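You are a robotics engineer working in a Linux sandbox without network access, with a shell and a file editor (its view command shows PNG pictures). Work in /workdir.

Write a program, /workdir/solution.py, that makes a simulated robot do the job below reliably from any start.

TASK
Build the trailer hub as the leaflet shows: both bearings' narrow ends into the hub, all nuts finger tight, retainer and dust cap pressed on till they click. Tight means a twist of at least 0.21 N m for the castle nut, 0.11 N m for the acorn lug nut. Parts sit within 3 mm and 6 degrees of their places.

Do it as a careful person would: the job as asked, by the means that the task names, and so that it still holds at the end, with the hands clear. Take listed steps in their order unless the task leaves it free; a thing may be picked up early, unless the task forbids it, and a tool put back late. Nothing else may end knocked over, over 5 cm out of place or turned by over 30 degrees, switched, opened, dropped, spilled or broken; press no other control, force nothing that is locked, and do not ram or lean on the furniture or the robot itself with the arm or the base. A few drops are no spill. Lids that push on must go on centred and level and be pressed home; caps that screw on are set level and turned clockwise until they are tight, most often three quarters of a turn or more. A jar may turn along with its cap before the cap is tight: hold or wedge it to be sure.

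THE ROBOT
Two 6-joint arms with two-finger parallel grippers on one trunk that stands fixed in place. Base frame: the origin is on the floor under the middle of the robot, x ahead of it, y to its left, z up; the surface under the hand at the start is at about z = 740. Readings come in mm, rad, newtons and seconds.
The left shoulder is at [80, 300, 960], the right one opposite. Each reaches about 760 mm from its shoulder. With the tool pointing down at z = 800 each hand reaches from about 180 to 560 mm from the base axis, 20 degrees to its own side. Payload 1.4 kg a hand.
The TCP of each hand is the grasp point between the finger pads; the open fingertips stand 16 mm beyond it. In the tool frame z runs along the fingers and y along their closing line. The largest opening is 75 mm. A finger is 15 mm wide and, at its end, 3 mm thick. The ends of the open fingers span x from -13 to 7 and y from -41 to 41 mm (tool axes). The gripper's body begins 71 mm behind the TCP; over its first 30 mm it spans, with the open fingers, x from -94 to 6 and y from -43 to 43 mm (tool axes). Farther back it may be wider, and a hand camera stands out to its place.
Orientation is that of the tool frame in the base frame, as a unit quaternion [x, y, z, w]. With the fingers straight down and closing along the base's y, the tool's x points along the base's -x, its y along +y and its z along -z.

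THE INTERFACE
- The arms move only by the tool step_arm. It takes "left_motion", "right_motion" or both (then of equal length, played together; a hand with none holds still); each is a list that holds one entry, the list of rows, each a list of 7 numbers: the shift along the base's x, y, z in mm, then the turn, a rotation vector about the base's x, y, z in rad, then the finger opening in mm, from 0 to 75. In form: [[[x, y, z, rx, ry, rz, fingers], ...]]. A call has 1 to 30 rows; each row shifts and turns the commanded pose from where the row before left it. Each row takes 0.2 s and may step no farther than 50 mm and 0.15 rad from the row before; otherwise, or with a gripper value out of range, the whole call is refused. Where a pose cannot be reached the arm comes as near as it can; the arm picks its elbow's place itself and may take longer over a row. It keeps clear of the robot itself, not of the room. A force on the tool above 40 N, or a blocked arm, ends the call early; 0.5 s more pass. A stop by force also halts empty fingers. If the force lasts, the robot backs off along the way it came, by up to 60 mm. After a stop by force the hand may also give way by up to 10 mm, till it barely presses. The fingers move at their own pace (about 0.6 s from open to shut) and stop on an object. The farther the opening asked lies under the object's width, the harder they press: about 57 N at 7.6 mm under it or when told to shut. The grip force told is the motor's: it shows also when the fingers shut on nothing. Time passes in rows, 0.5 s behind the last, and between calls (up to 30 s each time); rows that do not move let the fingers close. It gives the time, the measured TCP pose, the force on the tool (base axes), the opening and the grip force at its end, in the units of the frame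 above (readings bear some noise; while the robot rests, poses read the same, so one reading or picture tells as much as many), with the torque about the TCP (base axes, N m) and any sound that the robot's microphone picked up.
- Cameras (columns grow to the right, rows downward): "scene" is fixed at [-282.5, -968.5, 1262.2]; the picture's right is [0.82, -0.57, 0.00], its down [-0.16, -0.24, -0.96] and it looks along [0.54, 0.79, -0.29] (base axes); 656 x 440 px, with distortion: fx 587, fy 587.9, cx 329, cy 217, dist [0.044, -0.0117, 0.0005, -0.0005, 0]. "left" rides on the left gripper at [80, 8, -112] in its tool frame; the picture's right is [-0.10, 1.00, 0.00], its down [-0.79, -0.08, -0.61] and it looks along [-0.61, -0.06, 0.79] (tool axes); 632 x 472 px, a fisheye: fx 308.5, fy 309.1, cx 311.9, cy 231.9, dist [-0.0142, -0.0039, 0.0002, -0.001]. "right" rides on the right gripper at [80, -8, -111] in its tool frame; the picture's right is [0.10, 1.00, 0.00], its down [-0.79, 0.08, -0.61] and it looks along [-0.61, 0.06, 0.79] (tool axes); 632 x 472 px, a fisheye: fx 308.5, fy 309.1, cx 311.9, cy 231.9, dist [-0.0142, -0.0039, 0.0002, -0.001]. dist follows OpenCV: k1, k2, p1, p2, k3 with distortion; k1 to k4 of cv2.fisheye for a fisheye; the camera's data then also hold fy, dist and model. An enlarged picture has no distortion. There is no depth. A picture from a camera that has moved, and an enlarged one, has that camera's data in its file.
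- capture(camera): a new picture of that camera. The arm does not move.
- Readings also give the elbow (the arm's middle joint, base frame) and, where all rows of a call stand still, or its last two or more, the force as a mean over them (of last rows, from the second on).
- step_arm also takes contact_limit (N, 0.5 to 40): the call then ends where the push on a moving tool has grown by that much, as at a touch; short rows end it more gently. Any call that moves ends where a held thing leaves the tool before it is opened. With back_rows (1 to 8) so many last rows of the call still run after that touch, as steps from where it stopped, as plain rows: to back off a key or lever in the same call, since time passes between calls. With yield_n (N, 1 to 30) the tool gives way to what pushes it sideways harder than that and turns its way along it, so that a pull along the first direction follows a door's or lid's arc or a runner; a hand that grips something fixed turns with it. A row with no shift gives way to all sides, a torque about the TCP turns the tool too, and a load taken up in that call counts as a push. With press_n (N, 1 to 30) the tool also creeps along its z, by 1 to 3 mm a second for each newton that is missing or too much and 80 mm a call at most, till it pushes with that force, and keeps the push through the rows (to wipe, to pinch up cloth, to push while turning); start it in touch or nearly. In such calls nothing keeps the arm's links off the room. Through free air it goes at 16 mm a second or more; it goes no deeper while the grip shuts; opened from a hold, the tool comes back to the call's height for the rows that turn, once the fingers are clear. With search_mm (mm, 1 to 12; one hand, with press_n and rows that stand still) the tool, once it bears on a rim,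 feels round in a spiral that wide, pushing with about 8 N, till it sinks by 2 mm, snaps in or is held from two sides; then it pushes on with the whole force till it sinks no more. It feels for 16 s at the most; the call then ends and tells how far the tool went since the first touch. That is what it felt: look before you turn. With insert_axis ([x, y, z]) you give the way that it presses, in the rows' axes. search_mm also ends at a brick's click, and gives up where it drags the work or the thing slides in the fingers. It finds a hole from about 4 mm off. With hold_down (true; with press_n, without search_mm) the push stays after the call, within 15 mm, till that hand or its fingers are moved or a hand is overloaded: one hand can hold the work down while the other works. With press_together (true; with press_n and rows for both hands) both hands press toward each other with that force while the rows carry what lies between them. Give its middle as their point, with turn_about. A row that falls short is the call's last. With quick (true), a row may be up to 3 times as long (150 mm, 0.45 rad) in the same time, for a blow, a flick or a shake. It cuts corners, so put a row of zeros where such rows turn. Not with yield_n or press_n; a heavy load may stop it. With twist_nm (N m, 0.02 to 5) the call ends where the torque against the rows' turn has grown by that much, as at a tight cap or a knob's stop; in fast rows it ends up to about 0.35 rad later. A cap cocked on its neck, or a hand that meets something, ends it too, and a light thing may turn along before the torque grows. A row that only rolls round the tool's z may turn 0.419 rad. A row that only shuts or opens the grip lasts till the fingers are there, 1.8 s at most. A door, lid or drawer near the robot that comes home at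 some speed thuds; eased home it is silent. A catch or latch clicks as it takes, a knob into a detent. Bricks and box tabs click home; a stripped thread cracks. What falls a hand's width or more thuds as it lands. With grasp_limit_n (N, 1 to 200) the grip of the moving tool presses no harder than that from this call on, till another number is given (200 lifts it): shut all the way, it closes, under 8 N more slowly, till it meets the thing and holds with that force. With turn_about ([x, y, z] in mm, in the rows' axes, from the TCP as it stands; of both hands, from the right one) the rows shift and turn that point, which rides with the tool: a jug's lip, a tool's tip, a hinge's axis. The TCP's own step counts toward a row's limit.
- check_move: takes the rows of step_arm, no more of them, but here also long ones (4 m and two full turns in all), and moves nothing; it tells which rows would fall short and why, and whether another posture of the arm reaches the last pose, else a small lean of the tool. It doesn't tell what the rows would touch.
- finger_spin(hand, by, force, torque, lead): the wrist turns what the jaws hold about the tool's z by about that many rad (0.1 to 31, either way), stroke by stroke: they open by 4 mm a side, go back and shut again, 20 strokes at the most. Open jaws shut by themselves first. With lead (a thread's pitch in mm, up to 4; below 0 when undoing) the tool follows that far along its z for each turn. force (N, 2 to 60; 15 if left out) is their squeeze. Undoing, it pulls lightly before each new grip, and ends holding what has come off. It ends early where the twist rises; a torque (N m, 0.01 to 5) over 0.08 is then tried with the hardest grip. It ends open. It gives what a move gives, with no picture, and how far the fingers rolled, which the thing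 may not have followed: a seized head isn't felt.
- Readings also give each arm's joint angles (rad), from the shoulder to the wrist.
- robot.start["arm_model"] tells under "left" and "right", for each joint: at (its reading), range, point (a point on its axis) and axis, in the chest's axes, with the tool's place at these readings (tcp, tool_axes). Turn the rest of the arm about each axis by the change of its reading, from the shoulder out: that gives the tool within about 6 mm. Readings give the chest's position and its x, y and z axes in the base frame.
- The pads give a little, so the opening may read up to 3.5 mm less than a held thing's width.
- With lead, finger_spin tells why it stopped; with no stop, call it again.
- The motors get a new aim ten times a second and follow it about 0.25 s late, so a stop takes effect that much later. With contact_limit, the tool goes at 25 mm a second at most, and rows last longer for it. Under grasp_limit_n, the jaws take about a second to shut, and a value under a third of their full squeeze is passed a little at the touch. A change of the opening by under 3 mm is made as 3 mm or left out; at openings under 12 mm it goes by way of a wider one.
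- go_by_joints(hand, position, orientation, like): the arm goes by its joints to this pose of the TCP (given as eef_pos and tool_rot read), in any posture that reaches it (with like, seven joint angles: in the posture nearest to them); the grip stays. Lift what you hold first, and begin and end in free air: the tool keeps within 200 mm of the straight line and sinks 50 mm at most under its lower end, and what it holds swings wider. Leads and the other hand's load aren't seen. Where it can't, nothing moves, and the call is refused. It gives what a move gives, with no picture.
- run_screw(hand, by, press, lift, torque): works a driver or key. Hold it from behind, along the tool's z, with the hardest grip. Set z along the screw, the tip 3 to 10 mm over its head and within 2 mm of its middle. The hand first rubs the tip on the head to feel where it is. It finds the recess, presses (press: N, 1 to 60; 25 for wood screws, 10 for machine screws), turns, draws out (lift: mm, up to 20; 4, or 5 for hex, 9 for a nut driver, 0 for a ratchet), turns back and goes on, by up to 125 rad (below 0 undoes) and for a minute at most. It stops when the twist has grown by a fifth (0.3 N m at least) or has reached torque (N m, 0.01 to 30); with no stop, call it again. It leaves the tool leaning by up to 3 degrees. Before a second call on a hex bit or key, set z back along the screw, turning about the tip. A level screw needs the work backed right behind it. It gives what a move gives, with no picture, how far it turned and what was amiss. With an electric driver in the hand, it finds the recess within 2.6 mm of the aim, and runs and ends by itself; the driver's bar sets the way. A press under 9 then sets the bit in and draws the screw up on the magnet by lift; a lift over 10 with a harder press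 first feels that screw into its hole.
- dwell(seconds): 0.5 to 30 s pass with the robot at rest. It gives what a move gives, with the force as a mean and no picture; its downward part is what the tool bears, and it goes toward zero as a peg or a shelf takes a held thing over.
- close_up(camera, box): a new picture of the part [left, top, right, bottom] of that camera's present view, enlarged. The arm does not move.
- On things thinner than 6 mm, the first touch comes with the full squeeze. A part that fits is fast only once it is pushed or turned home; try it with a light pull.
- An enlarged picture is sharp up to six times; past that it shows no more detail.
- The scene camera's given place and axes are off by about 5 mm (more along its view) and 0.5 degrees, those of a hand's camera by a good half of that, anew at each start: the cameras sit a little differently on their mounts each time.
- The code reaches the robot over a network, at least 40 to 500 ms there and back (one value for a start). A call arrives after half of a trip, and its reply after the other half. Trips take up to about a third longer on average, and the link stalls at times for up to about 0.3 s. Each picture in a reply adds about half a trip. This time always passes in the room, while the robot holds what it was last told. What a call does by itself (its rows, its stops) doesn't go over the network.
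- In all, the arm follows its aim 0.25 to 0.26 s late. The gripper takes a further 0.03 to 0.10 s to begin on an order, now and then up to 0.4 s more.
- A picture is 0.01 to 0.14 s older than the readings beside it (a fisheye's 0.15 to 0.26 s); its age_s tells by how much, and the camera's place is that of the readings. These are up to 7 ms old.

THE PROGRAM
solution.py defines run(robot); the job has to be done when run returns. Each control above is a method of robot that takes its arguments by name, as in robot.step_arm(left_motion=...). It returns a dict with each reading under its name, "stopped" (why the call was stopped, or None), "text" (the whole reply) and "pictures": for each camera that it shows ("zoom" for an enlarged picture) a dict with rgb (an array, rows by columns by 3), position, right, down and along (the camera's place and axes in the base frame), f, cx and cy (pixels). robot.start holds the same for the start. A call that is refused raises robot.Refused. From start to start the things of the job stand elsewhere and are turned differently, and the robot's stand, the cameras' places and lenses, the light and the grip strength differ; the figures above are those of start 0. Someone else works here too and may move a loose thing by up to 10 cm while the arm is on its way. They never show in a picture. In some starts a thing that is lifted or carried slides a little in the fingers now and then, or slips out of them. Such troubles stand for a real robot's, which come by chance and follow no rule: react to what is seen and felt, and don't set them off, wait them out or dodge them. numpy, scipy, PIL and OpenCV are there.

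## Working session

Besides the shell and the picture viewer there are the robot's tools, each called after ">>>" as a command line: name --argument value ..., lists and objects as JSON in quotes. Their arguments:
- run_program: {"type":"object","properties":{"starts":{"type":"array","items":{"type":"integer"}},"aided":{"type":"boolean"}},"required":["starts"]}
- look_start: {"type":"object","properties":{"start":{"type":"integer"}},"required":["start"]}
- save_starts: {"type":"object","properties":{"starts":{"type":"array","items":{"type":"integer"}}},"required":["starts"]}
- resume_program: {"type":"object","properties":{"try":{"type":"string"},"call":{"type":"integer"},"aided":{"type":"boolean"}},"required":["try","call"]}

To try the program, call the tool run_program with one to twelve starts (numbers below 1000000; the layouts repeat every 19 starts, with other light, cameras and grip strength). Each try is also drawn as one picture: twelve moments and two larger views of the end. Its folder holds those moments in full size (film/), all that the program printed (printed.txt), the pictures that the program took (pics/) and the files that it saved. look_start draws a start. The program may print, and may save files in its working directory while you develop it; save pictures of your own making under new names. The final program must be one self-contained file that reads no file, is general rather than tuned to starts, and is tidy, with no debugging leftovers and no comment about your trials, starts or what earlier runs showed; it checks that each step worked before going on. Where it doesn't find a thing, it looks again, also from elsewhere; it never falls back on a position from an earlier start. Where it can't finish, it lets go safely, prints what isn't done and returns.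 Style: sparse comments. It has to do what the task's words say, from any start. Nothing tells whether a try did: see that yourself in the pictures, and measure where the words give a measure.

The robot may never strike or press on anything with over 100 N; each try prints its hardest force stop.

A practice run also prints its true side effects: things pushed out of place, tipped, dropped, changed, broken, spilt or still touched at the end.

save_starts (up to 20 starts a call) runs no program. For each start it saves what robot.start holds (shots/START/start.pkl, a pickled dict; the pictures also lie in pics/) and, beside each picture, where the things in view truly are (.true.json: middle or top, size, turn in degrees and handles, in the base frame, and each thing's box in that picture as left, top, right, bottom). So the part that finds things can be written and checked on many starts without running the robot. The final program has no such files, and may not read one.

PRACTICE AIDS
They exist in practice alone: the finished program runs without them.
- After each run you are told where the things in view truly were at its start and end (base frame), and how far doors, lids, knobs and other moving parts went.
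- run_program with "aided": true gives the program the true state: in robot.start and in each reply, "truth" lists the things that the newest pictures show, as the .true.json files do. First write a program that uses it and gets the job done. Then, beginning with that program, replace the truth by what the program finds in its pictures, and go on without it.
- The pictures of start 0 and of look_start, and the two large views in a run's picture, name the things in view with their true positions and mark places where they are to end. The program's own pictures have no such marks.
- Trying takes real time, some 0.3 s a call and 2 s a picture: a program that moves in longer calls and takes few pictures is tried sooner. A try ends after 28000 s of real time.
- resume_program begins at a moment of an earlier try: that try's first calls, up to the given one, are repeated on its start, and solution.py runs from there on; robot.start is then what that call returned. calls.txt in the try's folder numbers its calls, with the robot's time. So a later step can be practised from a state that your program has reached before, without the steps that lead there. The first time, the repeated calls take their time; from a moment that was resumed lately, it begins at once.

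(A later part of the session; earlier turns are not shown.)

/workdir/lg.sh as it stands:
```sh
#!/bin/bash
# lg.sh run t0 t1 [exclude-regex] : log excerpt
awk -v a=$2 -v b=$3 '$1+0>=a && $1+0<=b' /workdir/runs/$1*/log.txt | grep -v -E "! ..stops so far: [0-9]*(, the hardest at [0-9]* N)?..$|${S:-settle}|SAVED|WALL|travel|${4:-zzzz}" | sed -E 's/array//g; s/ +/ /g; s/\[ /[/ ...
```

```bash
cd /workdir; cat src/7_skills.py
```

```text
# ---------------------------------------------------------------- taking and setting down

LEANS = np.r_[-175:180:10, -90, 0, 90, 180] * DEGREE
Grasp = collections.namedtuple("Grasp", "cost tool gape")


class Missing(Trouble):
    """A thing is not where it was believed to be."""
    words = "cannot find the "

    def __init__(self, thing):
        super().__init__(self.words + thing.kind.name)
        self.thing = thing


class Blocked(Missing):
    """No hand can get at a thing as it is believed to lie."""
    words = "cannot get at the "


class Fast(Missing):
    """A nut that was taken for loose is on its thread."""
    words = "cannot lift the "


def endwise(hold):
    return abs(hold.axis[1]) > 0.7


def lean_of(hold):
    """How far the tool leans from the axis of what it holds, in whole steps of five degrees."""
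    return 180 if endwise(hold) else 5 * round(math.atan2(-hold.axis[0], -hold.axis[2]) / DEGREE / 5)


def from_above(lean):
    return abs(lean) < 140


def cheapest(grasps):
    best = min(grasps, key=lambda grasp: grasp.cost, default=None)
    if best is None:
        raise Trouble("no free grasp")
    return best


def obscured(point, eyes, solids, margin=5):
    rays = np.linspace(point, eyes, 16)[2:].reshape(-1, 3)
    return bool(solids) and gaps(np.c_[rays, np.zeros(len(rays))], solids) < margin


def raised(tool, height):
    """The tool drawn up by a height, square to its closing line."""
    y = tool.R[:, 1]
    return tool.shifted(height * (Z - y * y[2]) / (1 - y[2] ** 2))


def lowest_tip(hand, tool):
    return (tool @ gripper_balls(hand.side, hand.opening)[:6, :3])[:, 2].min()


def comfort(postures):
    return 0.4 * abs(postures[0][5]) + 4 * max(0, 0.35 - ease(postures).min()) + 2 * (postures[:, 2].min() < STEADY_ELBOW)


class Handling(Survey):
    @staticmethod
    def pinches(thing, suits, bold):
        """The ways to pinch a thing, as (cost, tool axes, point, width); boldly, the jaws may have to turn it square."""
        kind, axis = thing.kind, thing.pose.axis
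        lying, level = abs(axis[2]) < 0.6, kind.posed(thing.centre, axis).R
        frame, step = (thing.pose.R, 60) if kind.sides == 6 and not lying else (level, 20)
        width = 2 * kind.radius if lying and kind.sides == 6 else kind.width
        places = (20, 14, 25) if kind is lug and lying else (kind.pinch,)
        for lean, spin, skew in itertools.product(LEANS, range(0, 360, step), (0, -0.3, 0.3) if bold and lying else (0,)):
            if suits(round(lean / DEGREE)):
                R = about(2, skew) @ frame @ tool_axes(spin * DEGREE, lean)
                if R[2, 2] < -0.55 and abs(R[2, 1]) < (0.4 if lying else 0.65):
                    for place in places:
                        yield 2 * abs(R[2, 1]) * (1 + 2 * lying) + 0.6 * (place != places[0]), R, thing.pose @ (place * Z), width
        if kind is lug and lying and suits(180):
            for lean, spin in itertools.product(np.arange(-50, 51, 10) * DEGREE, (-np.pi / 2, np.pi / 2)):
                yield 3, level @ about(1, -np.pi / 2) @ tool_axes(spin, lean), thing.centre, kind.height

    def flat(self, thing):
        """Whether a thing is so thin and low that the fingertips have to touch down beside it."""
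        return thing.kind is washer and thing.pose.axis[2] > 0.6 and thing.pose.p[2] < self.ground(thing.centre, False) + 4

    def towering(self, thing):
        return [s for t in self.tall(thing.centre, thing) for s in t.solids() if s[8] > thing.centre[2] + 12]

    def flops_at(self, thing):
        """The tool poses with which a thing could not be taken from where it lies."""
        return [tool for tool in self.flops if np.linalg.norm((tool @ PINCH - thing.centre)[:2]) < 20]

    def grasps(self, hand, thing, suits=lambda lean: True, bold=False):
        """The free grasps of a thing; the fingers open less wide and go less deep where there is little room."""
        flat = self.flat(thing)
        floor, found = self.ground(thing.centre, False) + (0.3 if flat else 1.8), []
        ways = [(cost, Pose(point - R @ PINCH, R), width) for cost, R, point, width in self.pinches(thing, suits, bold)]
        ways = [way for way in ways for q in [np.array([hand.inverse(raised(way[1], h)) for h in (0, 45)])]
                if hand.ease(q).min() > 0.04 and (bold or q[:, 2].min() > STEADY_ELBOW - 0.03 * self.setbacks)]
        screens, flops = self.towering(thing), self.flops_at(thing)
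        for extra, play, back in ((0, 14, 0), (1, 8, 0), (2.5, 6, 0.1 if flat else 2.5)):
            left = []
            for width in {way[2] for way in ways}:
                gape, group = min(75.0, width + play), [way for way in ways if way[2] == width]
                tips = gripper_balls(hand.side, gape)[:12]
                tools = [tool.shifted(-back * tool.axis) for _, tool, _ in group]
                tools = [tool.shifted(-np.clip((floor - ((tool @ tips[:, :3])[:, 2] - tips[:, 3]).min()) / -tool.axis[2], 0, 8 - back)
                                      * (tool.axis if abs(tool.R[2, 1]) > 0.2 else Z * tool.axis[2])) for tool in tools]
                postures = np.array([[hand.inverse(raised(tool, h)) for h in (0, 10, 25, 45)] for tool in tools])
                rooms = self.room(hand, postures.reshape(-1, 6), gape, [thing], laden=False).reshape(-1, 4)
                for way, tool, q, room in zip(group, tools, postures, rooms):
                    if room[0] > 0.2 - bold * (back > 0) and room[1:].min() > 1.2 - 2 * bold * (back > 0):
                        cost = way[0] + extra + comfort(q) + 0.25 * max(0, 9 - room[1:].min())
                        cost += 5 * obscured(thing.centre, tool @ hand.mount.p + np.outer([18, 45], Z), screens)
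                        cost += 4 * sum(np.linalg.norm(rotvec(tool.R @ flop.R.T)) < 0.45 for flop in flops)
                        found.append(Grasp(cost + self.random.uniform(0, self.setbacks), tool, gape))
                    elif room.min() > -8:
                        left.append(way)
            ways = left
        return found

    def see(self, hand, thing, reach):
        """The pose of a thing that lies within reach mm of its believed place."""
        kind = thing.kind
        picture = hand.look((thing.centre, kind.span + reach + 10))
        ray = unit(thing.centre - picture.pose.p)
        lying, flip = abs(thing.pose.axis[2]) < 0.6, Pose(12.4 * Z, about(0, np.pi))
        crowned = kind is castle and reach > 8 and not lying  # Upside down it looks the same but for its crown.
        guess = thing.pose @ flip if crowned and thing.pose.axis[2] < 0 else thing.pose
        poses = kind.spins(guess)
        if lying:
            poses += [guess.turned(about(2, a), thing.centre) for a in (-0.2, 0.2, *(np.pi,) * (reach > 8))]
        elif 0.07 < angle(guess.axis, Z) < 1:
            poses += kind.spins(guess.turned(swing(guess.axis, Z), thing.centre))
        guesses = [pose.shifted(ray * depth) for pose in poses for depth in ((0, -8, 8) if reach > 8 else (0,))]
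        near = [t for t in self.tall(thing.centre, thing) if thing.pose.p[2] < TABLE + 50 or t.kind is cap]
        others = self.screens(hand) + self.spindle(thing.centre) + [(t.kind.shape, t.pose) for t in near]
        if self.board and thing.centre[2] < TABLE + 30:
            others.append((BOARD[1 if self.ground(thing.centre) == TABLE else 2:], self.board.pose))
        pose, score = locate(picture, kind, guesses, reach, (4, 0.06), others, tries=5 if reach > 8 else 3)
        log('  see', kind.name, pose and (pose.p - thing.pose.p, round(angle(pose.axis, Z) / DEGREE, 1)), score)  #dev
        if score < 0.4:
            raise Missing(thing)
        if crowned and evidence(Patch(picture, pose @ (8 * Z), 30, 0.2), CASTLE[3:], pose, others + [(CASTLE[:1], pose)]) < -4:
            pose = pose @ flip
            log('  castle upside down')  #dev
        return kind.nearest(pose, thing.pose)

    def glimpse(self, hand, thing, reach):
        """As see, but gives None for a thing that is hidden from here."""
        try:
            return self.see(hand, thing, reach)
        except Missing:
            if not obscured(thing.centre, [hand.eye.p], self.towering(thing), 8):
                raise

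    def on_spindle(self, point):
        return np.linalg.norm((point - self.stand.pose.p)[:2]) < 22

    def spindle(self, point):
        return [(STAND[4:5], self.stand.pose)] if self.on_spindle(point) else []

    def feel(self, hand, picture):
        """Measure anew how the held thing sits in the fingers."""
        kind = hand.held.kind
        if kind is seal and hand.width < 45:
            kind = Kind(kind.name, [Squashed(SEAL[0], (0.99, hand.width / 50, 1))], 25, kind.height)
            hand.hold = self.squared(hand.hold)
        others, guess, pinch = self.screens(hand)[:1] + self.spindle(hand.part.p), hand.part, hand.pose @ PINCH
        slack = 3, 0.012 if kind is seal else 0.08  # Round the spindle, too little of the seal shows to tell its tilt.

        def fit(guesses, reach):
            pose, score = locate(picture, kind, guesses, reach, slack, others)
            centred = pose and abs((hand.pose.R[:, 1] @ pose.R)[:2] @ (pose.inv @ pinch)[:2]) < 3.5
            return pose, score if centred else 0.0

        pose, score = fit(kind.spins(guess) if kind is hub else [guess], 5)
        if score < (0.4 if kind is seal else 0.5):
            tipped = fit([guess.turned(turn(hand.pose.R[:, 1] * a), pinch) for a in np.arange(-0.6, 0.7, 0.15)], 12)
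            pose, score = tipped if tipped[1] > max(score + 0.06, 0.38) else (pose, score)
        if score < 0.3:
            raise Trouble("cannot make out the " + kind.name)
        hold = hand.pose.inv @ kind.nearest(pose, guess)
        log('  feel', kind.name, hold.p - hand.hold.p, rotvec(swing(hand.hold.axis, hold.axis)) / DEGREE, score, 'w', hand.width)  #dev
        hand.hold = hold

    @staticmethod
    def grasped(hand, kind):
        """Whether the fingers' opening fits a thing; it tells nothing of the soft seal."""
        return kind is seal or 0.8 * kind.width - 2 < hand.width < 2 * max(kind.radius, kind.middle) + 2

    def take(self, hand, thing, choices):
        """Pick a thing up by the best of the grasps that choices(thing) offers."""
        self.make_way(hand)
        grasp = cheapest(choices(thing))
        try:
            for _ in range(3):
                hand.opening = grasp.gape
                self.travel(hand, raised(grasp.tool, 45))
                self.take_bearings(hand, thing)
                before = grasp.tool
                grasp = cheapest(g._replace(cost=g.cost + 3 * angle(g.tool.R[:, 0], before.R[:, 0])) for g in choices(thing))
                if np.linalg.norm(rotvec(grasp.tool.R @ before.R.T)) < 0.4:
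                    return self.pick_up(hand, thing, grasp)
            raise Trouble("no steady grasp")
        except Trouble:
            self.flops.append(grasp.tool)
            raise

    def pick_up(self, hand, thing, grasp):
        kind, tool, hand.opening = thing.kind, grasp.tool, grasp.gape
        hold = tool.inv @ thing.pose
        hand.line(raised(tool, np.clip(thing.centre[2] + kind.rise(thing.pose.axis) + 5 - lowest_tip(hand, tool), 14, 25)))
        seen = self.glimpse(hand, thing, 7) or thing.pose
        lying, centre = abs(seen.axis[2]) < 0.6, seen @ (kind.middle * Z)
        if angle(seen.axis, thing.pose.axis) < 4 * DEGREE and not lying:
            seen = seen.turned(swing(seen.axis, thing.pose.axis), centre)
        if lying:
            tool = tool.turned(about(2, bearing_of(seen.axis) - bearing_of(thing.pose.axis)), thing.centre).shifted(centre - thing.centre)
        else:
            tool = seen @ hold.inv
        self.close_in(hand, tool, self.ground(thing.centre, False))
        if self.flat(thing):
            self.touch_down(hand, PINCH, 4)
        log('  gripping, miss', hand.pose.inv @ tool.p)  #dev
        hand.grip(34 if kind is seal else 0, 30 if kind is cap else 200)
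        hold = hand.pose.inv @ seen
        hand.held, hand.hold = thing, hold if endwise(hold) else hold.turned(swing(hold.axis, hold.axis * [1, 0, 1]), PINCH)
        self.withdraw(hand)
        log('  lifted', kind.name, 'w', hand.width, hand.reply[hand.name + '_gripper_force'])  #dev
        if not self.grasped(hand, kind):
            raise Trouble("missed the " + kind.name)
        self.feel(hand, hand.look((hand.part @ (kind.middle * Z), kind.span + 18)))

    @staticmethod
    def close_in(hand, tool, floor):
        """Bring the open fingers to a pose, trimming it while their tips are still clear of the floor."""
        hover = tool.shifted(-np.clip(floor + 5.5 - lowest_tip(hand, tool), 0, 4) * hand.drift(PINCH)[:3])

        def within(room):
            log('  close in', depth, tool.inv @ (hand.pose @ PINCH) - PINCH)  #dev
            return (abs(tool.inv @ (hand.pose @ PINCH) - PINCH) < room).all()

        relaxed = False
        for attempt in range(4):
            hand.line(raised(hover, 1 + attempt), step=6)
            hand.settle(hover, weights=(0.7, 0.7, 0.55), rounds=3)
            depth = (hand.pose @ PINCH - tool @ PINCH)[2] - 0.6
            if depth > 0.9:
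                hand.dip(depth, PINCH, 0.5)
            if attempt > 1 or within(np.array([2.4, 2.6, 1.9]) + attempt / 2):
                if not relaxed:  # Far out, the arm may stray as it relaxes.
                    hand.relax()
                if within((5, 5, 4)):
                    return
                relaxed = True
        raise Trouble("something is in the fingers' way")

    def withdraw(self, hand, rise=40):
        """Go straight up, and on till the fingers and what they hold are clear of the spindle."""
        low = hand.part.p if hand.held else hand.pose @ (16 * Z)
        if self.on_spindle(low):
            rise = max(rise, TABLE + 164 - low[2])
        rise = max(np.arange(rise, 0, -5), key=lambda h: hand.ease(hand.inverse(hand.pose.shifted(h * Z))) > -0.08)
        goal, thing = hand.pose.shifted(rise * Z), hand.held
        hand.line(goal, step=12)
        if thing and thing.kind in (castle, lug) and hand.pose.p[2] < goal.p[2] - 14:
            hand.relax()
            self.let_go(hand)
            raise Fast(thing)

    def take_bearings(self, hand, thing):
        """Make the hand's reckoning agree with the known place of a thing that it sees from near by."""
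        seen = self.glimpse(hand, thing, 24)
        if seen is None:
            return self.take_fix(hand, hand.look())
        centre, known = seen @ (thing.kind.middle * Z), thing.centre
        if np.linalg.norm(centre[:2] - known[:2]) > 16:
            known[:2] = centre[:2]
        hand.register(centre, known)
        for level in (Z, -Z):
            if angle(seen.axis, level) < 4 * DEGREE:
                seen = seen.turned(swing(seen.axis, level), centre)
        thing.pose = seen.shifted(known - centre)

    @staticmethod
    def touch_down(hand, point, most, step=4.0):
        """Go down gently till something bears."""
        for _ in range(int(most / step) + 1):
            height = (hand.pose @ point)[2]
            hand.dip(step, point, 1.0)
            if height - (hand.pose @ point)[2] < 0.4 * step:
                break
        hand.relax()

    def let_go(self, hand, rise=45, play=9):
        thing, hand.held = hand.held, None
        thing.pose = hand.pose @ hand.hold
        hand.grip(max(hand.width, thing.kind.width) + play)
        self.withdraw(hand, rise)

    def on_mat(self, points):
        cells = cell_of(np.array(points)).round().astype(int)
        return self.mat[tuple(np.clip(cells, 0, np.array(self.mat.shape) - 1).T)].all()

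    def free_spots(self, thing):
        """Places with nothing near, on the bare table or the bare board."""
        spots = np.array([(x, y, self.ground(np.array([x, y, 0]))) for x in range(270, 560, 22) for y in range(-160, 520, 22)])
        solids = [s for s in self.solids(self.left, [thing]) if s[7] < TABLE + 130]
        reach, free = thing.kind.span + 20, []
        for spot in spots[np.linalg.norm(spots[:, :2] - self.stand.pose.p[:2], axis=1) > 125 + thing.kind.span]:
            ring = [(x, y, 0) for x, y in polygon(reach - 8, 8)] + spot
            higher = [s for s in solids if s[8] > spot[2] + 1]
            clear = min(gaps(np.array([[[*spot[:2], min(s[8], spot[2] + 60), 0]]]), [s])[0] for s in higher)
            if clear > reach and self.on_mat(ring) and all(self.ground(p) == spot[2] for p in ring):
                free.append((spot, clear))
        return free

    def setting(self, hand, hold, rest, tilt):
        """The best (cost, tool pose) to set a held thing down as rest lies, turned at will and tilted by some angle."""
        kind, best = rest.kind, None
        lying, hold = abs(rest.pose.axis[2]) < 0.6, self.squared(hold)
        for spin in range(0, 360, 180 if lying and not endwise(hold) else 30):
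            tool = kind.posed(rest.centre, rest.pose.axis, spin * DEGREE) @ hold.inv
            tool = tool.turned(turn(unit(np.cross(tool.axis, -Z)) * min(tilt, angle(tool.axis, -Z))), rest.centre)
            tool = tool.shifted((kind.rise((tool @ hold).axis) - kind.rise(rest.pose.axis)) * Z)
            postures = np.array([hand.inverse(tool.shifted(h * Z)) for h in (2, 40)])
            cost = comfort(postures) + endwise(hold) * 2 * angle(tool.axis, -Z)
            if tool.R[2, 2] < -0.55 and hand.ease(postures).min() > 0.05 and (not best or cost < best[0]):
                gape = 10 + (kind.height if endwise(hold) else kind.width)
                low, high = self.room(hand, postures, gape, [rest], laden=False)
                cost += max(0, -1 - low)
                if low > -8 and high > 10 and (not best or cost < best[0]):
                    best = cost, tool
        return best

    @staticmethod
    def squared(hold):
        """The same hold with the thing's y as near as can be to the closing line."""
        line = X if endwise(hold) else Y
        across = unit(line - hold.axis * (hold.axis @ line))
        return Pose(hold.p, np.c_[np.cross(across, hold.axis), across, hold.axis])

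    def handiness(self, thing):
        """How ill a thing lies for the left hand to take it from above; naught is best."""
        leans = [abs(lean_of(grasp.tool.inv @ thing.pose)) for grasp in self.grasps(self.left, thing, from_above)]
        return min(leans) / 20 if leans else 9 + np.linalg.norm(thing.centre - self.stand.centre) / 100

    @contextlib.contextmanager
    def supposing(self, thing, instead):
        things, self.things = self.things, [instead if t is thing else t for t in self.things]
        try:
            yield
        finally:
            self.things = things

    def rests(self, thing, worth):
        """Free places for a thing, with ways for it to lie there, in the order of their worth."""
        kind, up, rests = thing.kind, thing.pose.axis[2], []
        spots = sorted(self.free_spots(thing), key=lambda free: self.random.uniform(0, 60) - min(free[1], 70)
                       + 0.4 * abs(np.linalg.norm(free[0][:2] - shoulder(1)[:2]) - 390)
                       + 0.25 * np.linalg.norm(free[0] - thing.centre)
                       + 30 * (not self.on_mat(np.c_[polygon(100, 8), np.zeros(8)] + free[0])))
        for k, (spot, _) in enumerate(spots[:24]):
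            toward = bearing_of(shoulder(1) - spot) + (0, 1.3, 0, -1.3, 0, np.pi)[k % 6] + self.random.uniform(-0.6, 0.6)
            level = np.array([math.cos(toward), math.sin(toward), 0])
            for axis in [Z] if up > 0.6 and kind is not lug else [Z, level] if up > -0.6 or kind is lug else [level, -Z]:
                rest = Thing(kind, kind.posed(spot + kind.rise(axis) * Z, axis, np.pi / 6))
                with self.supposing(thing, rest):
                    rests.append((worth(rest) + len(rests) / 30, rest))
        return sorted(rests, key=lambda rest: rest[0])

    def best_setting(self, hand, hold, rests, tilt=0.0):
        fits = ((value, self.setting(hand, hold, rest, tilt)) for value, rest in rests)
        found = list(itertools.islice(((value + fit[0], fit[1]) for value, fit in fits if fit), 3))
        return min(found, key=lambda fit: fit[0]) if found else None

    def restage(self, thing, worth, bold):
        """Move a thing, with either hand, to a free place and a way of lying that worth(thing) rates best."""
        rests = self.rests(thing, worth)

        def choices(hand):
            settings, options = {}, []
            for grasp in self.grasps(hand, thing, bold=bold):
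                hold = grasp.tool.inv @ thing.pose
                way = lean_of(hold), round(hold.axis[1])
                if way not in settings:
                    settings[way] = self.best_setting(hand, hold, rests)
                if settings[way]:
                    options.append(grasp._replace(cost=grasp.cost + settings[way][0] + angle(grasp.tool.axis, -Z)))
            return options

        plans = [(cheapest(options).cost, hand) for hand in self.hands for options in [choices(hand)] if options]
        if not plans:
            raise Blocked(thing)
        hand = min(plans, key=lambda plan: plan[0])[1]
        log('restage', thing.kind.name, thing.centre, [(round(float(c), 1), h.name) for c, h in plans], 'rests', np.array([r[0] for r in rests[:6]]))  #dev
        self.take(hand, thing, lambda _: choices(hand))
        self.put(hand, rests)

    def shoves(self, thing, way):
        """The (cost, hand, tool poses) with which the shut fingertips can push a thing some way."""
        floor, back = self.ground(thing.centre), -(thing.kind.span + 18) * unit(way)
        for hand, lean, aside, roll in itertools.product(self.hands, (0, 25, 40, 48, 53), (0, -0.3, 0.3), np.arange(-4, 5) * 0.45):
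            R = tool_axes(bearing_of(thing.centre - shoulder(hand.side)) + aside, lean * DEGREE) @ about(2, roll)
            tool = Pose(thing.centre - R @ PINCH, R)
            tool = tool.shifted(tool.axis * (floor + 4.5 - (tool @ gripper_balls(hand.side, 0)[:6, :3])[:, 2].min()) / tool.axis[2])
            poses = [tool.shifted(d) for d in (back + 35 * Z, back, 0 * way, 0.8 * way, 0.7 * way + 35 * Z)]
            postures = np.array([hand.inverse(pose) for pose in poses])
            if tool.axis @ unit(way) > -0.3 and hand.ease(postures).min() > 0.04:
                if min(*self.room(hand, postures[:2], 0), *self.room(hand, postures[2:], 0, [thing])) > 1.5:
                    yield comfort(postures) + max(0, np.linalg.norm(thing.centre + way - shoulder(hand.side)) - 630) / 10, hand, poses

    def nudge(self, thing):
        """Push a thing that cannot be gripped to where it can, and look for it anew."""
        floor, plans = self.ground(thing.centre), []
        walls = [s for s in self.solids(self.left, [thing]) if s[7] < floor + 60 and s[8] > floor + 1]
        for way in np.c_[polygon(60, 24), np.zeros(24)]:
            path = np.linspace(thing.centre, thing.centre + way, 5)[1:]
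            if gaps(np.c_[path, np.zeros(4)], walls) > 0.9 * thing.kind.radius and self.on_mat(path):
                grasps = 0
                for spin in range(3):
                    moved = Thing(thing.kind, thing.pose.turned(about(2, spin), thing.centre).shifted(way))
                    with self.supposing(thing, moved):
                        grasps += sum(min(len(self.grasps(hand, moved)), 10) for hand in self.hands)
                plans += [(cost - grasps / 4 + self.random.uniform(0, 1 + self.setbacks), hand, poses, path[-1])
                          for cost, hand, poses in self.shoves(thing, way) if grasps]
        if not plans:
            raise Blocked(thing)
        _, hand, poses, end = min(plans, key=lambda plan: plan[0])
        log('nudge', thing.kind.name, thing.centre, end, hand.name, poses[0].R[2], len(plans))  #dev
        self.flops.append(poses[2])
        self.make_way(hand)
        hand.opening = 0.0
        self.travel(hand, poses[0])
        self.take_bearings(hand, thing)
        self.things.remove(thing)
        for pose in poses[1:]:
            hand.line(pose, step=8)
        self.survey(first=[end])

    def put(self, hand, rests):
        thing = hand.held
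        plan = next(filter(None, (self.best_setting(hand, hand.hold, rests, tilt) for tilt in (0, 0.2, 0.5, 1, 2))), None)
        if not plan:
            raise Trouble("nowhere to put the " + thing.kind.name)
        tool = plan[1]
        self.travel(hand, tool.shifted(35 * Z))
        hand.line(tool.shifted(8 * Z), step=10)
        self.touch_down(hand, hand.hold.p, 24)
        self.let_go(hand)
        seen = self.see(hand, thing, 12)
        centre = seen @ (thing.kind.middle * Z)
        thing.pose = seen.shifted((self.ground(centre) + thing.kind.rise(seen.axis) - centre[2]) * Z)
        log('  put', thing.kind.name, thing.centre, thing.pose.axis)  #dev
```

```bash
cd /workdir; ls runs | tail -14; grep -n "pop\|TROUBLE\|wrench" runs/059_start159/printed.txt | cut -c1-170 | head -60; cat dev/lg.sh; cat dev/mv3.py
```

```text
058_start150
058_start151
059_start153
059_start158
059_start159
059_start161
059_start164
059_start165
059_start166
059_start168
059_start169
059_start172
059_start180
059_start199
#!/bin/bash
# lg.sh RUN_startN t0 t1 [exclude]
awk -v a=$2 -v b=$3 '$1+0>=a && $1+0<=b' /workdir/runs/$1/log.txt | grep -Ev "settle|SAVED|WALL${4:+|$4}" | sed -E "s/ +/ /g; s/\[ /[/g; s/ \]/]/g; s/array//g; s/np.float64//g; s/; the commanded pose is now the measured one//" | cut -c1-${W:-200}
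import sys,pickle,numpy as np
sys.path.insert(0,'/workdir/dev')
from lib import *
np.set_printoptions(precision=1,suppress=True,linewidth=200)
def loadall(f):
    out=[]
    with open(f,'rb') as h:
        while True:
            try: out.append(pickle.load(h))
            except EOFError: return out
if __name__=='__main__':
  for m in loadall('/workdir/runs/%s/moves.pkl'%sys.argv[1]):
    if float(sys.argv[2])<=m['t']<=float(sys.argv[3]):
        P=forward(m['side'],m['read']); A=forward(m['side'],m['aims'][-1])
        print('%.1f'%m['t'],m['side'],'n',len(m['aims']),'at',P@PINCH,'aim-at',A@PINCH-P@PINCH,'head %.0f lean %.0f'%(bearing_of(-P.R[:,0])/DEGREE,angle(P.axis,-Z)/DEGREE),'F',m['force'],'T %.2f'%m['torque'][2],'q',np.round(m['read'],2).tolist() if len(sys.argv)>4 else '')
```

```bash
cd /workdir; for r in runs/059_start1*; do echo $r; grep -h "wrench\|pop" $r/printed.txt | sed 's/.*wrench/W/; s/.*pop.*/POP/' | tr '\n' ';' | cut -c1-600; echo; done
```

```text
runs/059_start153

runs/059_start158

runs/059_start159

runs/059_start161

runs/059_start164

runs/059_start165

runs/059_start166

runs/059_start168

runs/059_start169

runs/059_start172

runs/059_start180

runs/059_start199
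```

```bash
cd /workdir; for r in runs/059_start1*; do echo $r; grep -h "wrench\|pop" $r/log.txt | sed 's/.*wrench/W/; s/^ *\([0-9]*\).*pop.*/POP\1/; s/\.0\+ / /g; s/\(\.[0-9]\)[0-9]*/\1/g' | tr '\n' ';' | cut -c1-700; echo; done
```

```text
runs/059_start153
W 10 43.6 60 190.0;W 20 34.1 70 190.0;W 10 34.1 340 120.0;W 15 34.1 40 110.0;W 30 34.1 80 190.0;W 15 34.1 30 100.0;

runs/059_start158
W 10 43.6 70 190.0;W 20 34.1 90 190.0;W 20 34.1 70 190.0;W 10 34.1 110 180.0;W 30 34.1 90 190.0;W 10 34.1 60 180.0;

runs/059_start159
W 20 43.6 70 160.0;W 20 34.1 90 190.0;W 10 34.1 340 110.0;W 25 34.1 40 100.0;POP1561;W 25 34.1 40 100.0;POP1602;W 25 34.1 40 100.0;W 25 34.1 40 100.0;W 25 34.1 40 100.0;W 25 34.1 40 100.0;W 25 34.1 40 100.0;W 30 34.1 80 190.0;W 25 34.1 40 110.0;

runs/059_start161
W 30 43.6 50 130.0;W 25 34.1 70 160.0;W 25 34.1 50 150.0;W 30 28.1 20 70.0;W 30 28.1 20 70.0;POP1772;W 30 28.1 20 70.0;POP1795;W 30 28.1 30 80.0;W 30 34.1 70 160.0;W 30 34.1 10 40.0;W 30 34.1 10 40.0;

runs/059_start164
W 10 43.6 70 190.0;W 20 34.1 80 190.0;W 20 34.1 60 190.0;W 15 34.1 50 120.0;W 30 34.1 80 190.0;W 15 34.1 50 140.0;

runs/059_start165
W 10 43.6 50 190.0;W 20 34.1 60 190.0;W 20 34.1 50 190.0;W 15 34.1 60 150.0;W 30 34.1 70 190.0;W 15 34.1 40 150.0;

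runs/059_start166
W 10 43.6 60 190.0;W 20 34.1 70 190.0;W 20 34.1 60 190.0;W 10 34.1 90 180.0;W 30 34.1 80 190.0;W 10 34.1 50 190.0;

runs/059_start168
W 10 43.6 60 190.0;W 10 34.1 100 120.0;W 20 34.1 60 190.0;W 20 34.1 40 80.0;W 30 34.1 70 190.0;W 20 29.1 40 130.0;

runs/059_start169
W 10 43.6 70 190.0;W 20 34.1 80 190.0;W 20 34.1 60 190.0;W 15 34.1 70 160.0;W 15 34.1 70 160.0;W 30 34.1 70 180.0;W 10 34.1 40 170.0;

runs/059_start172
W 10 43.6 60 190.0;W 10 34.1 100 120.0;W 20 34.1 60 190.0;W 15 34.1 40 110.0;W 30 34.1 70 190.0;W 15 34.1 40 130.0;

runs/059_start180

runs/059_start199
W 30 43.6 50 130.0;W 30 43.6 50 130.0;
```

```bash
cd /workdir; W=170 dev/lg.sh 059_start159 1535 1680 "align|see|travel|hub |close|feel" | head -90
```

```text
1538.4 inspect lug nut height 117.61 seat 109.60 [1.22 -1.27 116.29] tilt 0.83 0.61
1538.4 wrench 25 34.10 40.00 100.00
1542.0 regrip [5.43 0.94 -15.52] 0.93 look short 30.04
1546.7 regrip [3.99 2.27 0.59] 0.23 look short 29.83
1549.5 regrip [0.04 -0.49 -0.44] -0.43 short 29.83
1552.3 stroke 45.10 44.62 False w 18.50 drift [0.3 -2.09 -0.47] 0.04 count 45.10
1552.3 truth lug nut [494.0, 257.0, 866.0] y17 t0; lug nut [552.0, 223.0, 873.0] y-34 t0; lug nut [470.0, 151.0, 866.0] y140 t0;
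1555.5 regrip [-1.2 -1.52 -1.03] -0.17 short 14.01
1558.7 stroke 85.99 85.27 False w 18.20 drift [1.36 -3.83 -0.26] 0.07 count 131.09
1558.7 truth lug nut [494.0, 257.0, 866.0] y17 t0; lug nut [552.0, 223.0, 873.0] y-120 t0; lug nut [470.0, 151.0, 866.0] y140 t0;
1561.7 ! ['heard: pop']
1561.7 regrip [23.64 -21.91 6.4] 0.17 short 39.10
1561.7 TROUBLE lug nut 0 Trouble('cannot get a grip on the lug nut') ['fit', 'run_down', 'screw', 'regrip']
1567.6 inspect lug nut height 117.23 seat 109.60 [0.55 -0.92 116.93] tilt 2.27 0.43
1567.6 wrench 25 34.10 40.00 100.00
1571.7 regrip [3.13 0.83 -18.1] 1.86 look short 31.95
1576.3 regrip [-1.64 0.06 -1.1] -0.07 look short 31.79
1579.6 stroke 45.10 44.34 False w 18.00 drift [0.92 -1.34 0.31] 0.05 count 176.20
1579.6 truth lug nut [494.0, 257.0, 866.0] y17 t0; lug nut [552.0, 223.0, 873.0] y144 t0; lug nut [470.0, 151.0, 866.0] y140 t0;
1582.7 regrip [0.31 0.18 0.54] 0.04 short 16.06
1585.9 stroke 83.94 82.85 False w 18.50 drift [3.45 -2.3 0.73] 0.08 count 260.14
1585.9 truth lug nut [494.0, 257.0, 866.0] y17 t0; lug nut [552.0, 223.0, 872.0] y61 t0; lug nut [470.0, 151.0, 866.0] y140 t0;
1588.9 regrip [2.5 -0.4 -0.39] 0.28 short 38.96
1591.5 stroke 45.10 44.58 False w 18.50 drift [0.34 -1.32 0.23] 0.07 count 305.24
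1591.5 truth lug nut [494.0, 257.0, 866.0] y17 t0; lug nut [552.0, 223.0, 872.0] y15 t0; lug nut [470.0, 151.0, 866.0] y140 t0;
1594.5 regrip [-2.9 -4.24 0.07] -0.28 look short 23.89
1596.1 regrip [0.49 -0.62 -0.53] -0.01 short 23.89
1599.3 stroke 76.11 74.74 False w 18.50 drift [1.41 3.81 -0.23] 0.08 count 381.35
1599.3 truth lug nut [494.0, 257.0, 866.0] y17 t0; lug nut [552.0, 223.0, 872.0] y-59 t0; lug nut [470.0, 151.0, 866.0] y140 t0;
1602.1 ! ['heard: pop']
1602.1 regrip [21.47 -23.7 1.35] -0.07 short 38.61
1602.1 TROUBLE lug nut 1 Trouble('cannot get a grip on the lug nut') ['fit', 'run_down', 'screw', 'regrip']
1608.0 inspect lug nut height 116.23 seat 109.60 [-0.24 0.06 116.26] tilt 0.76 0.42
1608.0 wrench 25 34.10 40.00 100.00
1612.3 regrip [1.36 0.51 -14.22] 1.24 look short 35.05
1616.8 regrip [2.53 1.35 2.56] 1.44 look short 33.83
1618.5 regrip [0.59 -0.34 0.15] 0.31 short 33.83
1621.1 stroke 45.10 44.32 False w 18.20 drift [0.72 -0.8 0.19] 0.06 count 426.45
1621.1 truth lug nut [494.0, 257.0, 866.0] y17 t0; lug nut [552.0, 223.0, 872.0] y-159 t0; lug nut [470.0, 151.0, 866.0] y139 t0;
1624.1 regrip [1.43 1.65 0.65] 0.32 short 18.46
1627.3 stroke 81.54 80.74 False w 18.50 drift [3.94 -0.51 -0.11] 0.06 count 507.99
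1627.3 truth lug nut [494.0, 257.0, 866.0] y17 t0; lug nut [552.0, 223.0, 871.0] y120 t0; lug nut [470.0, 151.0, 866.0] y140 t0;
1630.3 regrip [4.47 -0.32 0.02] 0.27 short 39.52
1632.7 regrip [0.85 0.04 -1.53] 0.01 short 39.52
1635.2 stroke 45.10 44.36 False w 20.20 drift [1.98 -1.09 -0.23] 0.06 count 553.09
1635.2 truth lug nut [494.0, 257.0, 866.0] y17 t0; lug nut [552.0, 223.0, 871.0] y97 t0; lug nut [470.0, 151.0, 866.0] y140 t0;
1638.2 regrip [1.08 -0.18 0.22] 19.32 look short 4.44
1641.7 regrip [1.83 1.31 0.6] 0.20 look short 4.25
1645.4 tighten 0.12 0.11 w 18.20 torque 0.06 [2.8 -0.7 1.4]
1645.4 truth lug nut [494.0, 257.0, 866.0] y17 t0; lug nut [552.0, 223.0, 871.0] y89 t0; lug nut [470.0, 151.0, 866.0] y139 t0;
1647.0 tighten 0.24 0.24 w 18.20 torque 0.06 [2.6 0.4 1.4]
1647.0 truth lug nut [494.0, 257.0, 866.0] y17 t0; lug nut [552.0, 223.0, 871.0] y82 t0; lug nut [470.0, 151.0, 866.0] y139 t0;
1649.3 regrip [0.65 -0.93 0.98] 0.50 short 18.14
1652.6 stroke 81.86 81.45 False w 18.50 drift [1.7 -1.28 1.04] 0.07 count 649.11
1652.6 truth lug nut [494.0, 257.0, 866.0] y17 t0; lug nut [552.0, 223.0, 871.0] y1 t0; lug nut [470.0, 151.0, 866.0] y139 t0;
1655.6 regrip [0.48 -0.01 0.76] 0.17 short 40.08
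1658.3 stroke 45.10 44.26 False w 18.50 drift [1.31 -0.11 0.09] 0.08 count 694.21
1658.3 truth lug nut [494.0, 257.0, 866.0] y17 t0; lug nut [552.0, 223.0, 871.0] y-44 t0; lug nut [470.0, 151.0, 866.0] y140 t0;
1661.2 TROUBLE lug nut 2 Trouble('cannot get a grip on the lug nut') ['fit', 'run_down', 'screw', 'regrip']
1670.3 inspect lug nut height 114.45 seat 109.60 [1.14 -1.02 113.61] tilt 1.80 0.64
1670.3 wrench 25 34.10 40.00 100.00
1674.1 regrip [6.2 -3.01 -15.72] -0.12 look short 25.03
1678.8 regrip [-0.17 1.38 3.05] -0.21 look short 25.24
```

```bash
cd /workdir; python3 dev/mv3.py 059_start159 1548 1563 q | cut -c1-200; cat dev/devtools.py | sed -n 1,200p | grep -n "def " 
```

```text
1548.3 1 n 2 at [551.5 228.1 871.3] aim-at [8.  1.1 2.1] head 8 lean 18 F [-3.1  0.  -0.7] T -0.03 q [0.17, 0.84, 1.02, 1.0, 1.71, 0.3]
1549.5 1 n 2 at [553.8 229.2 871.1] aim-at [ 2.7  1.1 -3.5] head 8 lean 19 F [ 0.5 -0.9  0.8] T -0.02 q [0.17, 0.84, 1.02, 0.99, 1.72, 0.3]
1552.3 1 n 8 at [554.6 225.7 870.7] aim-at [ -3.9   3.4 -11.8] head -34 lean 20 F [-3.6  1.2  0.7] T 0.04 q [0.12, 0.84, 1.02, 0.99, 1.38, -0.46]
1555.5 1 n 10 at [553.8 231.  871.8] aim-at [-0.3 -2.7 -6.4] head 24 lean 20 F [-5.5  0.5 -1.5] T -0.03 q [0.18, 0.85, 0.99, 1.04, 1.82, 0.57]
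1558.7 1 n 11 at [557.5 222.8 873.3] aim-at [ -4.5   4.8 -12.4] head -58 lean 23 F [-1.6  0.1 -0.2] T 0.07 q [0.1, 0.96, 0.79, 1.22, 1.21, -0.9]
1561.7 1 n 10 at [531.1 248.7 868.6] aim-at [ 22.3 -22.2  -4.9] head -2 lean 15 F [-9.   5.   2.8] T -0.24 q [0.13, 0.79, 1.11, 1.0, 1.66, 0.1]
4:def fmt(a): return '%.2f'%a if isinstance(a,(float,np.floating)) else a
5:def log(*a):
8:def overlay(patch,items,label='',size=340):
22:def trace(name,patch,items,score=0):
29:def keep(obj):
32:def sheet(ims,cols,f='/tmp/m.png',size=None):
38:def moved(h,before,aims):
41:def truth_of(hand):
43:def tell(hand,*names,above=0):
46:def compare(hand,step,target):
```

```bash
cd /workdir; cat dev/x18.py; ls -t dev/x*.py | head -5; grep -n "SAVED" runs/059_start159/log.txt | sed -n 8,16p; grep -n "SAVED" runs/059_start161/log.txt | sed -n 8,18p; grep -n "SAVED" runs/059_start199/log.txt | tail -n 18 | head -8;  grep -n "SAVED" runs/059_start180/log.txt | head -12; cat build.py
```

```text
from aid import *
import devtools, traceback, time, os
class Abort(Exception): pass
def wall():
    open('tick','w').close(); return os.stat('tick').st_mtime
SPENT=collections.defaultdict(lambda:[0,0.0])
class Timed(Counter):
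    def __getattr__(s,k):
        f=Counter.__getattr__(s,k)
        def g(**kw):
            t=wall()
            if t-T0[0]>WALL*60: raise Abort('wall')
            try: return f(**kw)
            finally: SPENT[k][0]+=1; SPENT[k][1]+=wall()-t
        return g
class Dev(Job):
    troubles=0
    def checkpoint(self,name):
        if name=='trouble':
            self.troubles+=1; name='trouble%d'%self.troubles
        try: save(self,name)
        except Exception as e: log('nosave',repr(e))
        log('WALL',int(wall()-T0[0]),'cpu',int(time.process_time()),{k:(n,int(t)) for k,(n,t) in SPENT.items()})
        if self.troubles>=LIMIT or len(self.mounted)>=UPTO: raise Abort(name)
LIMIT,UPTO,WALL,T0=12,99,150,[0]
def run(robot):
    T0[0]=wall(); job=Dev(Timed(robot))
    try:
        try: job.build(); print('DONE troubles',job.troubles,'cpu',int(time.process_time()),'min',int((wall()-T0[0])/60))
        except MISHAPS as t: print('Stopped',t,len(job.mounted)); log(traceback.format_exc())
        job.leave()
    except Exception as e:
        log(traceback.format_exc()); print('END',repr(e),len(job.mounted),'troubles',job.troubles,'min',int((wall()-T0[0])/60))
dev/x18.py
dev/x17.py
dev/x15.py
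dev/x16.py
dev/x14.py
569: 908.2 SAVED step6 after call 486
618: 960.6 SAVED step7 after call 521
733:1159.1 SAVED step8 after call 604
942:1473.2 SAVED step9 after call 756
1015:1561.7 SAVED trouble1 after call 809
1045:1602.1 SAVED trouble2 after call 830
1089:1661.2 SAVED trouble3 after call 863
1115:1696.0 SAVED trouble4 after call 883
1142:1737.0 SAVED trouble5 after call 905
595: 832.8 SAVED step5 after call 508
656: 920.1 SAVED step6 after call 563
718: 977.6 SAVED trouble2 after call 606
727: 985.2 SAVED step7 after call 615
875:1200.0 SAVED step8 after call 720
1019:1412.5 SAVED step9 after call 827
1258:1753.1 SAVED trouble3 after call 1005
1278:1772.3 SAVED trouble4 after call 1020
1333:1836.5 SAVED trouble5 after call 1062
1375:1884.8 SAVED step9 after call 1095
1398:1908.9 SAVED trouble6 after call 1113
286: 374.9 SAVED step1 after call 227
337: 488.6 SAVED step2 after call 286
407: 543.7 SAVED step3 after call 335
460: 638.9 SAVED step4 after call 391
527: 733.1 SAVED trouble1 after call 449
556: 766.5 SAVED trouble2 after call 478
671: 922.4 SAVED step5 after call 559
725:1013.5 SAVED step6 after call 611
105: 174.2 SAVED surveyed after call 82
198: 279.4 SAVED step0 after call 162
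238: 318.9 SAVED step1 after call 195
271: 384.0 SAVED trouble1 after call 227
543:1619.4 SAVED trouble2 after call 899
670:2171.2 SAVED trouble3 after call 1210
797:2759.5 SAVED trouble4 after call 1514
925:3400.4 SAVED trouble5 after call 1822
1051:3976.9 SAVED trouble6 after call 2115
1178:4618.4 SAVED trouble7 after call 2419
import sys,glob,re
src=''.join(open(f).read() for f in sorted(glob.glob('/workdir/src/*.py')))
open('/workdir/dev/lib.py','w').write(src)
if len(sys.argv)>1 and sys.argv[1]=='final':
    out=''.join(l for l in src.splitlines(True) if not l.rstrip().endswith('#dev'))
    open('/workdir/solution.py','w').write(out.rstrip()+'\n')
elif len(sys.argv)>1:
    import shutil,time,os
    d='/workdir/dev/snap/%d'%time.time(); os.makedirs(d,exist_ok=True); open(d+'/lib.py','w').write(src)
    open('/workdir/solution.py','w').write("import sys; sys.path[:0]=['%s','/workdir/dev']\nfrom lib import *\nfrom devtools import *\n"%d+open(sys.argv[1]).read())
```

```bash
cd /workdir; for r in runs/059_start1{53,58,64,80} runs/058_start151; do grep WALL $r/log.txt | tail -1 | cut -c1-260; done; nproc; head -3 runs/059_start153/calls.txt | cut -c1-200; ls runs/059_start153
```

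```text
2634.3 WALL 5235 cpu 118 {'go_by_joints': (2, 1), 'step_arm': (1164, 4637), 'capture': (31, 70), 'close_up': (246, 364), 'dwell': (2, 3)}
2528.0 WALL 4919 cpu 133 {'go_by_joints': (4, 3), 'step_arm': (917, 4265), 'capture': (31, 65), 'close_up': (235, 409), 'dwell': (4, 4)}
2165.0 WALL 4226 cpu 118 {'go_by_joints': (2, 1), 'step_arm': (942, 3681), 'capture': (31, 62), 'close_up': (220, 308), 'dwell': (2, 2)}
    if t-T0[0]>WALL*60: raise Abort('wall')
2428.3 WALL 4561 cpu 119 {'go_by_joints': (2, 1), 'step_arm': (945, 3936), 'capture': (27, 58), 'close_up': (236, 405)}
2
1 0.9 s go_by_joints
2 2.6 s step_arm
3 3.5 s go_by_joints
calls.txt
film
film.png
log.txt
moves.pkl
pics
printed.txt
raw
solution.py
step0.state
step1.state
step10.state
step11.state
step12.state
step2.state
step3.state
step4.state
step5.state
step6.state
step7.state
step8.state
step9.state
surveyed.state
tick
tr
trouble1.state
```

```bash
cd /workdir; python3 build.py; sed -n 1,60p dev/t_wr.py; grep -n "def save" -A22 dev/aid.py | head -60
```

```text
import dry,devtools
from dry import *
devtools.D.on=False
for xy in ((550,150),(500,150),(500,200),(450,100),(500,300)):
    B=make(9); B.things=[]; B.stand=Thing(stand,Pose([*xy,TABLE])); B.board=None; st=B.steps[8]; out=[]
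    near=bearing_of(shoulder(1)-B.stand.pose.p)
    for a in range(-150,181,30):
        B.hub=Thing(hub,Pose(B.stand.pose@(57.5*Z),about(2,near+(a-72*st.stud)*DEGREE)))
        B.mounted=[B.hub,Thing(cap,B.stand.pose@Pose(128.5*Z))]
        B.mounted+=[Thing(lug,Pose(B.base(s)@(109.6*Z))) for s in B.steps[9:]]
        d=np.linalg.norm((B.base(st).p-shoulder(1))[:2])
        try:
            w=B.wrench(st); q,_=B.headings(B.left,st,w.hold,(st.seat,),w.gape); i=int(round(w.first/DEGREE/10)); n=int(round(w.span/DEGREE/10))
            e=min(q[(i-k)%36,0,2] for k in range(n+1)); s='%d/%d e%.2f'%(lean_of(w.hold),w.span/DEGREE+.1,e)
        except Trouble: s='none'
        leans=[l for l in range(-45,50,15) if B.approach(B.left,st,Pose(20*Z-tool_axes(0,l*DEGREE)@PINCH,tool_axes(0,l*DEGREE)).inv)]
        out.append('%d:d%d %s L%d'%(a,d,s,len(leans)))
    print(xy,' | '.join(out))
28:def save(B,name):
29-    pickle.dump(state(B),open(name+'.state','wb')); log('SAVED',name,'after call',B.left.robot.n)
30-def restore(robot,f,cls):
31-    S=pickle.load(open(f,'rb')); K={k.name:k for k in vars(lib).values() if isinstance(k,Kind)}
32-    robot.start['pictures']=dict(left=S['hands'][0]['lens'],right=S['hands'][1]['lens'])
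33-    B=cls(robot); B.unknown=S.get('unknown',[])
34-    B.things=[Thing(K[n],Pose(p,R)) for n,p,R in S['things']]; B.mounted=[Thing(K[n],Pose(p,R)) for n,p,R in S['mounted']]; B.stand=Thing(stand,Pose(*S['stand']))
35-    B.mat=S.get('mat') if S.get('mat') is not None else GRID[...,0]>225; B.fixtures=S['fixtures'] if S.get('v') else B.fixtures
36-    for h,s in zip(B.hands,S['hands']):
37-        h.offsets,_,h.mount,h.aim,h.adrift,h.opening=s['offsets'],s.get('load',0),Pose(*s['mount']),s['aim'],s['adrift'] or s['held'] is None,s['opening']
38-        h.command=forward(h.side,h.aim); h.given=Pose(*s['given']); h.shift=s.get('shift',np.zeros(3))
39-        if not S.get('v'): h.mount=h.mount.shifted(X)
40-        h.held=None if s['held'] is None else B.things[s['held']]; h.hold=Pose(*s['hold']) if s['hold'] else None
41-    if S.get('started'): B.started=Thing(K[S['started'][0]],Pose(*S['started'][1:]))
42-    B.left.clicks=S.get("clicks",0)
43-    for s,t in zip(B.steps,B.mounted): s.thing=t
44-    B.hub=next((t for t in B.mounted if t.kind is hub),None)
45-    B.board=Thing(board,Pose(*S['board'])) if S.get('board') else None
46-    B.sightings=[(getattr(B,n),r,B.board if k==['board'] else B.stand,Pose(p,R)) for n,r,p,R,*k in S['sightings']]
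47-    return B
48-def find(B,kind): return [t for t in B.things if t.kind is kind][0]
49-def txt(h): return [l.replace('left_ft_','') for l in h.reply['text'].split('\n') if not re.match('time_s|left_[egj]|left_tool|left_mean|right_|chest|left joints|truth',l)]
50-def yaw(R): return math.atan2(R[1,0],R[0,0])
```

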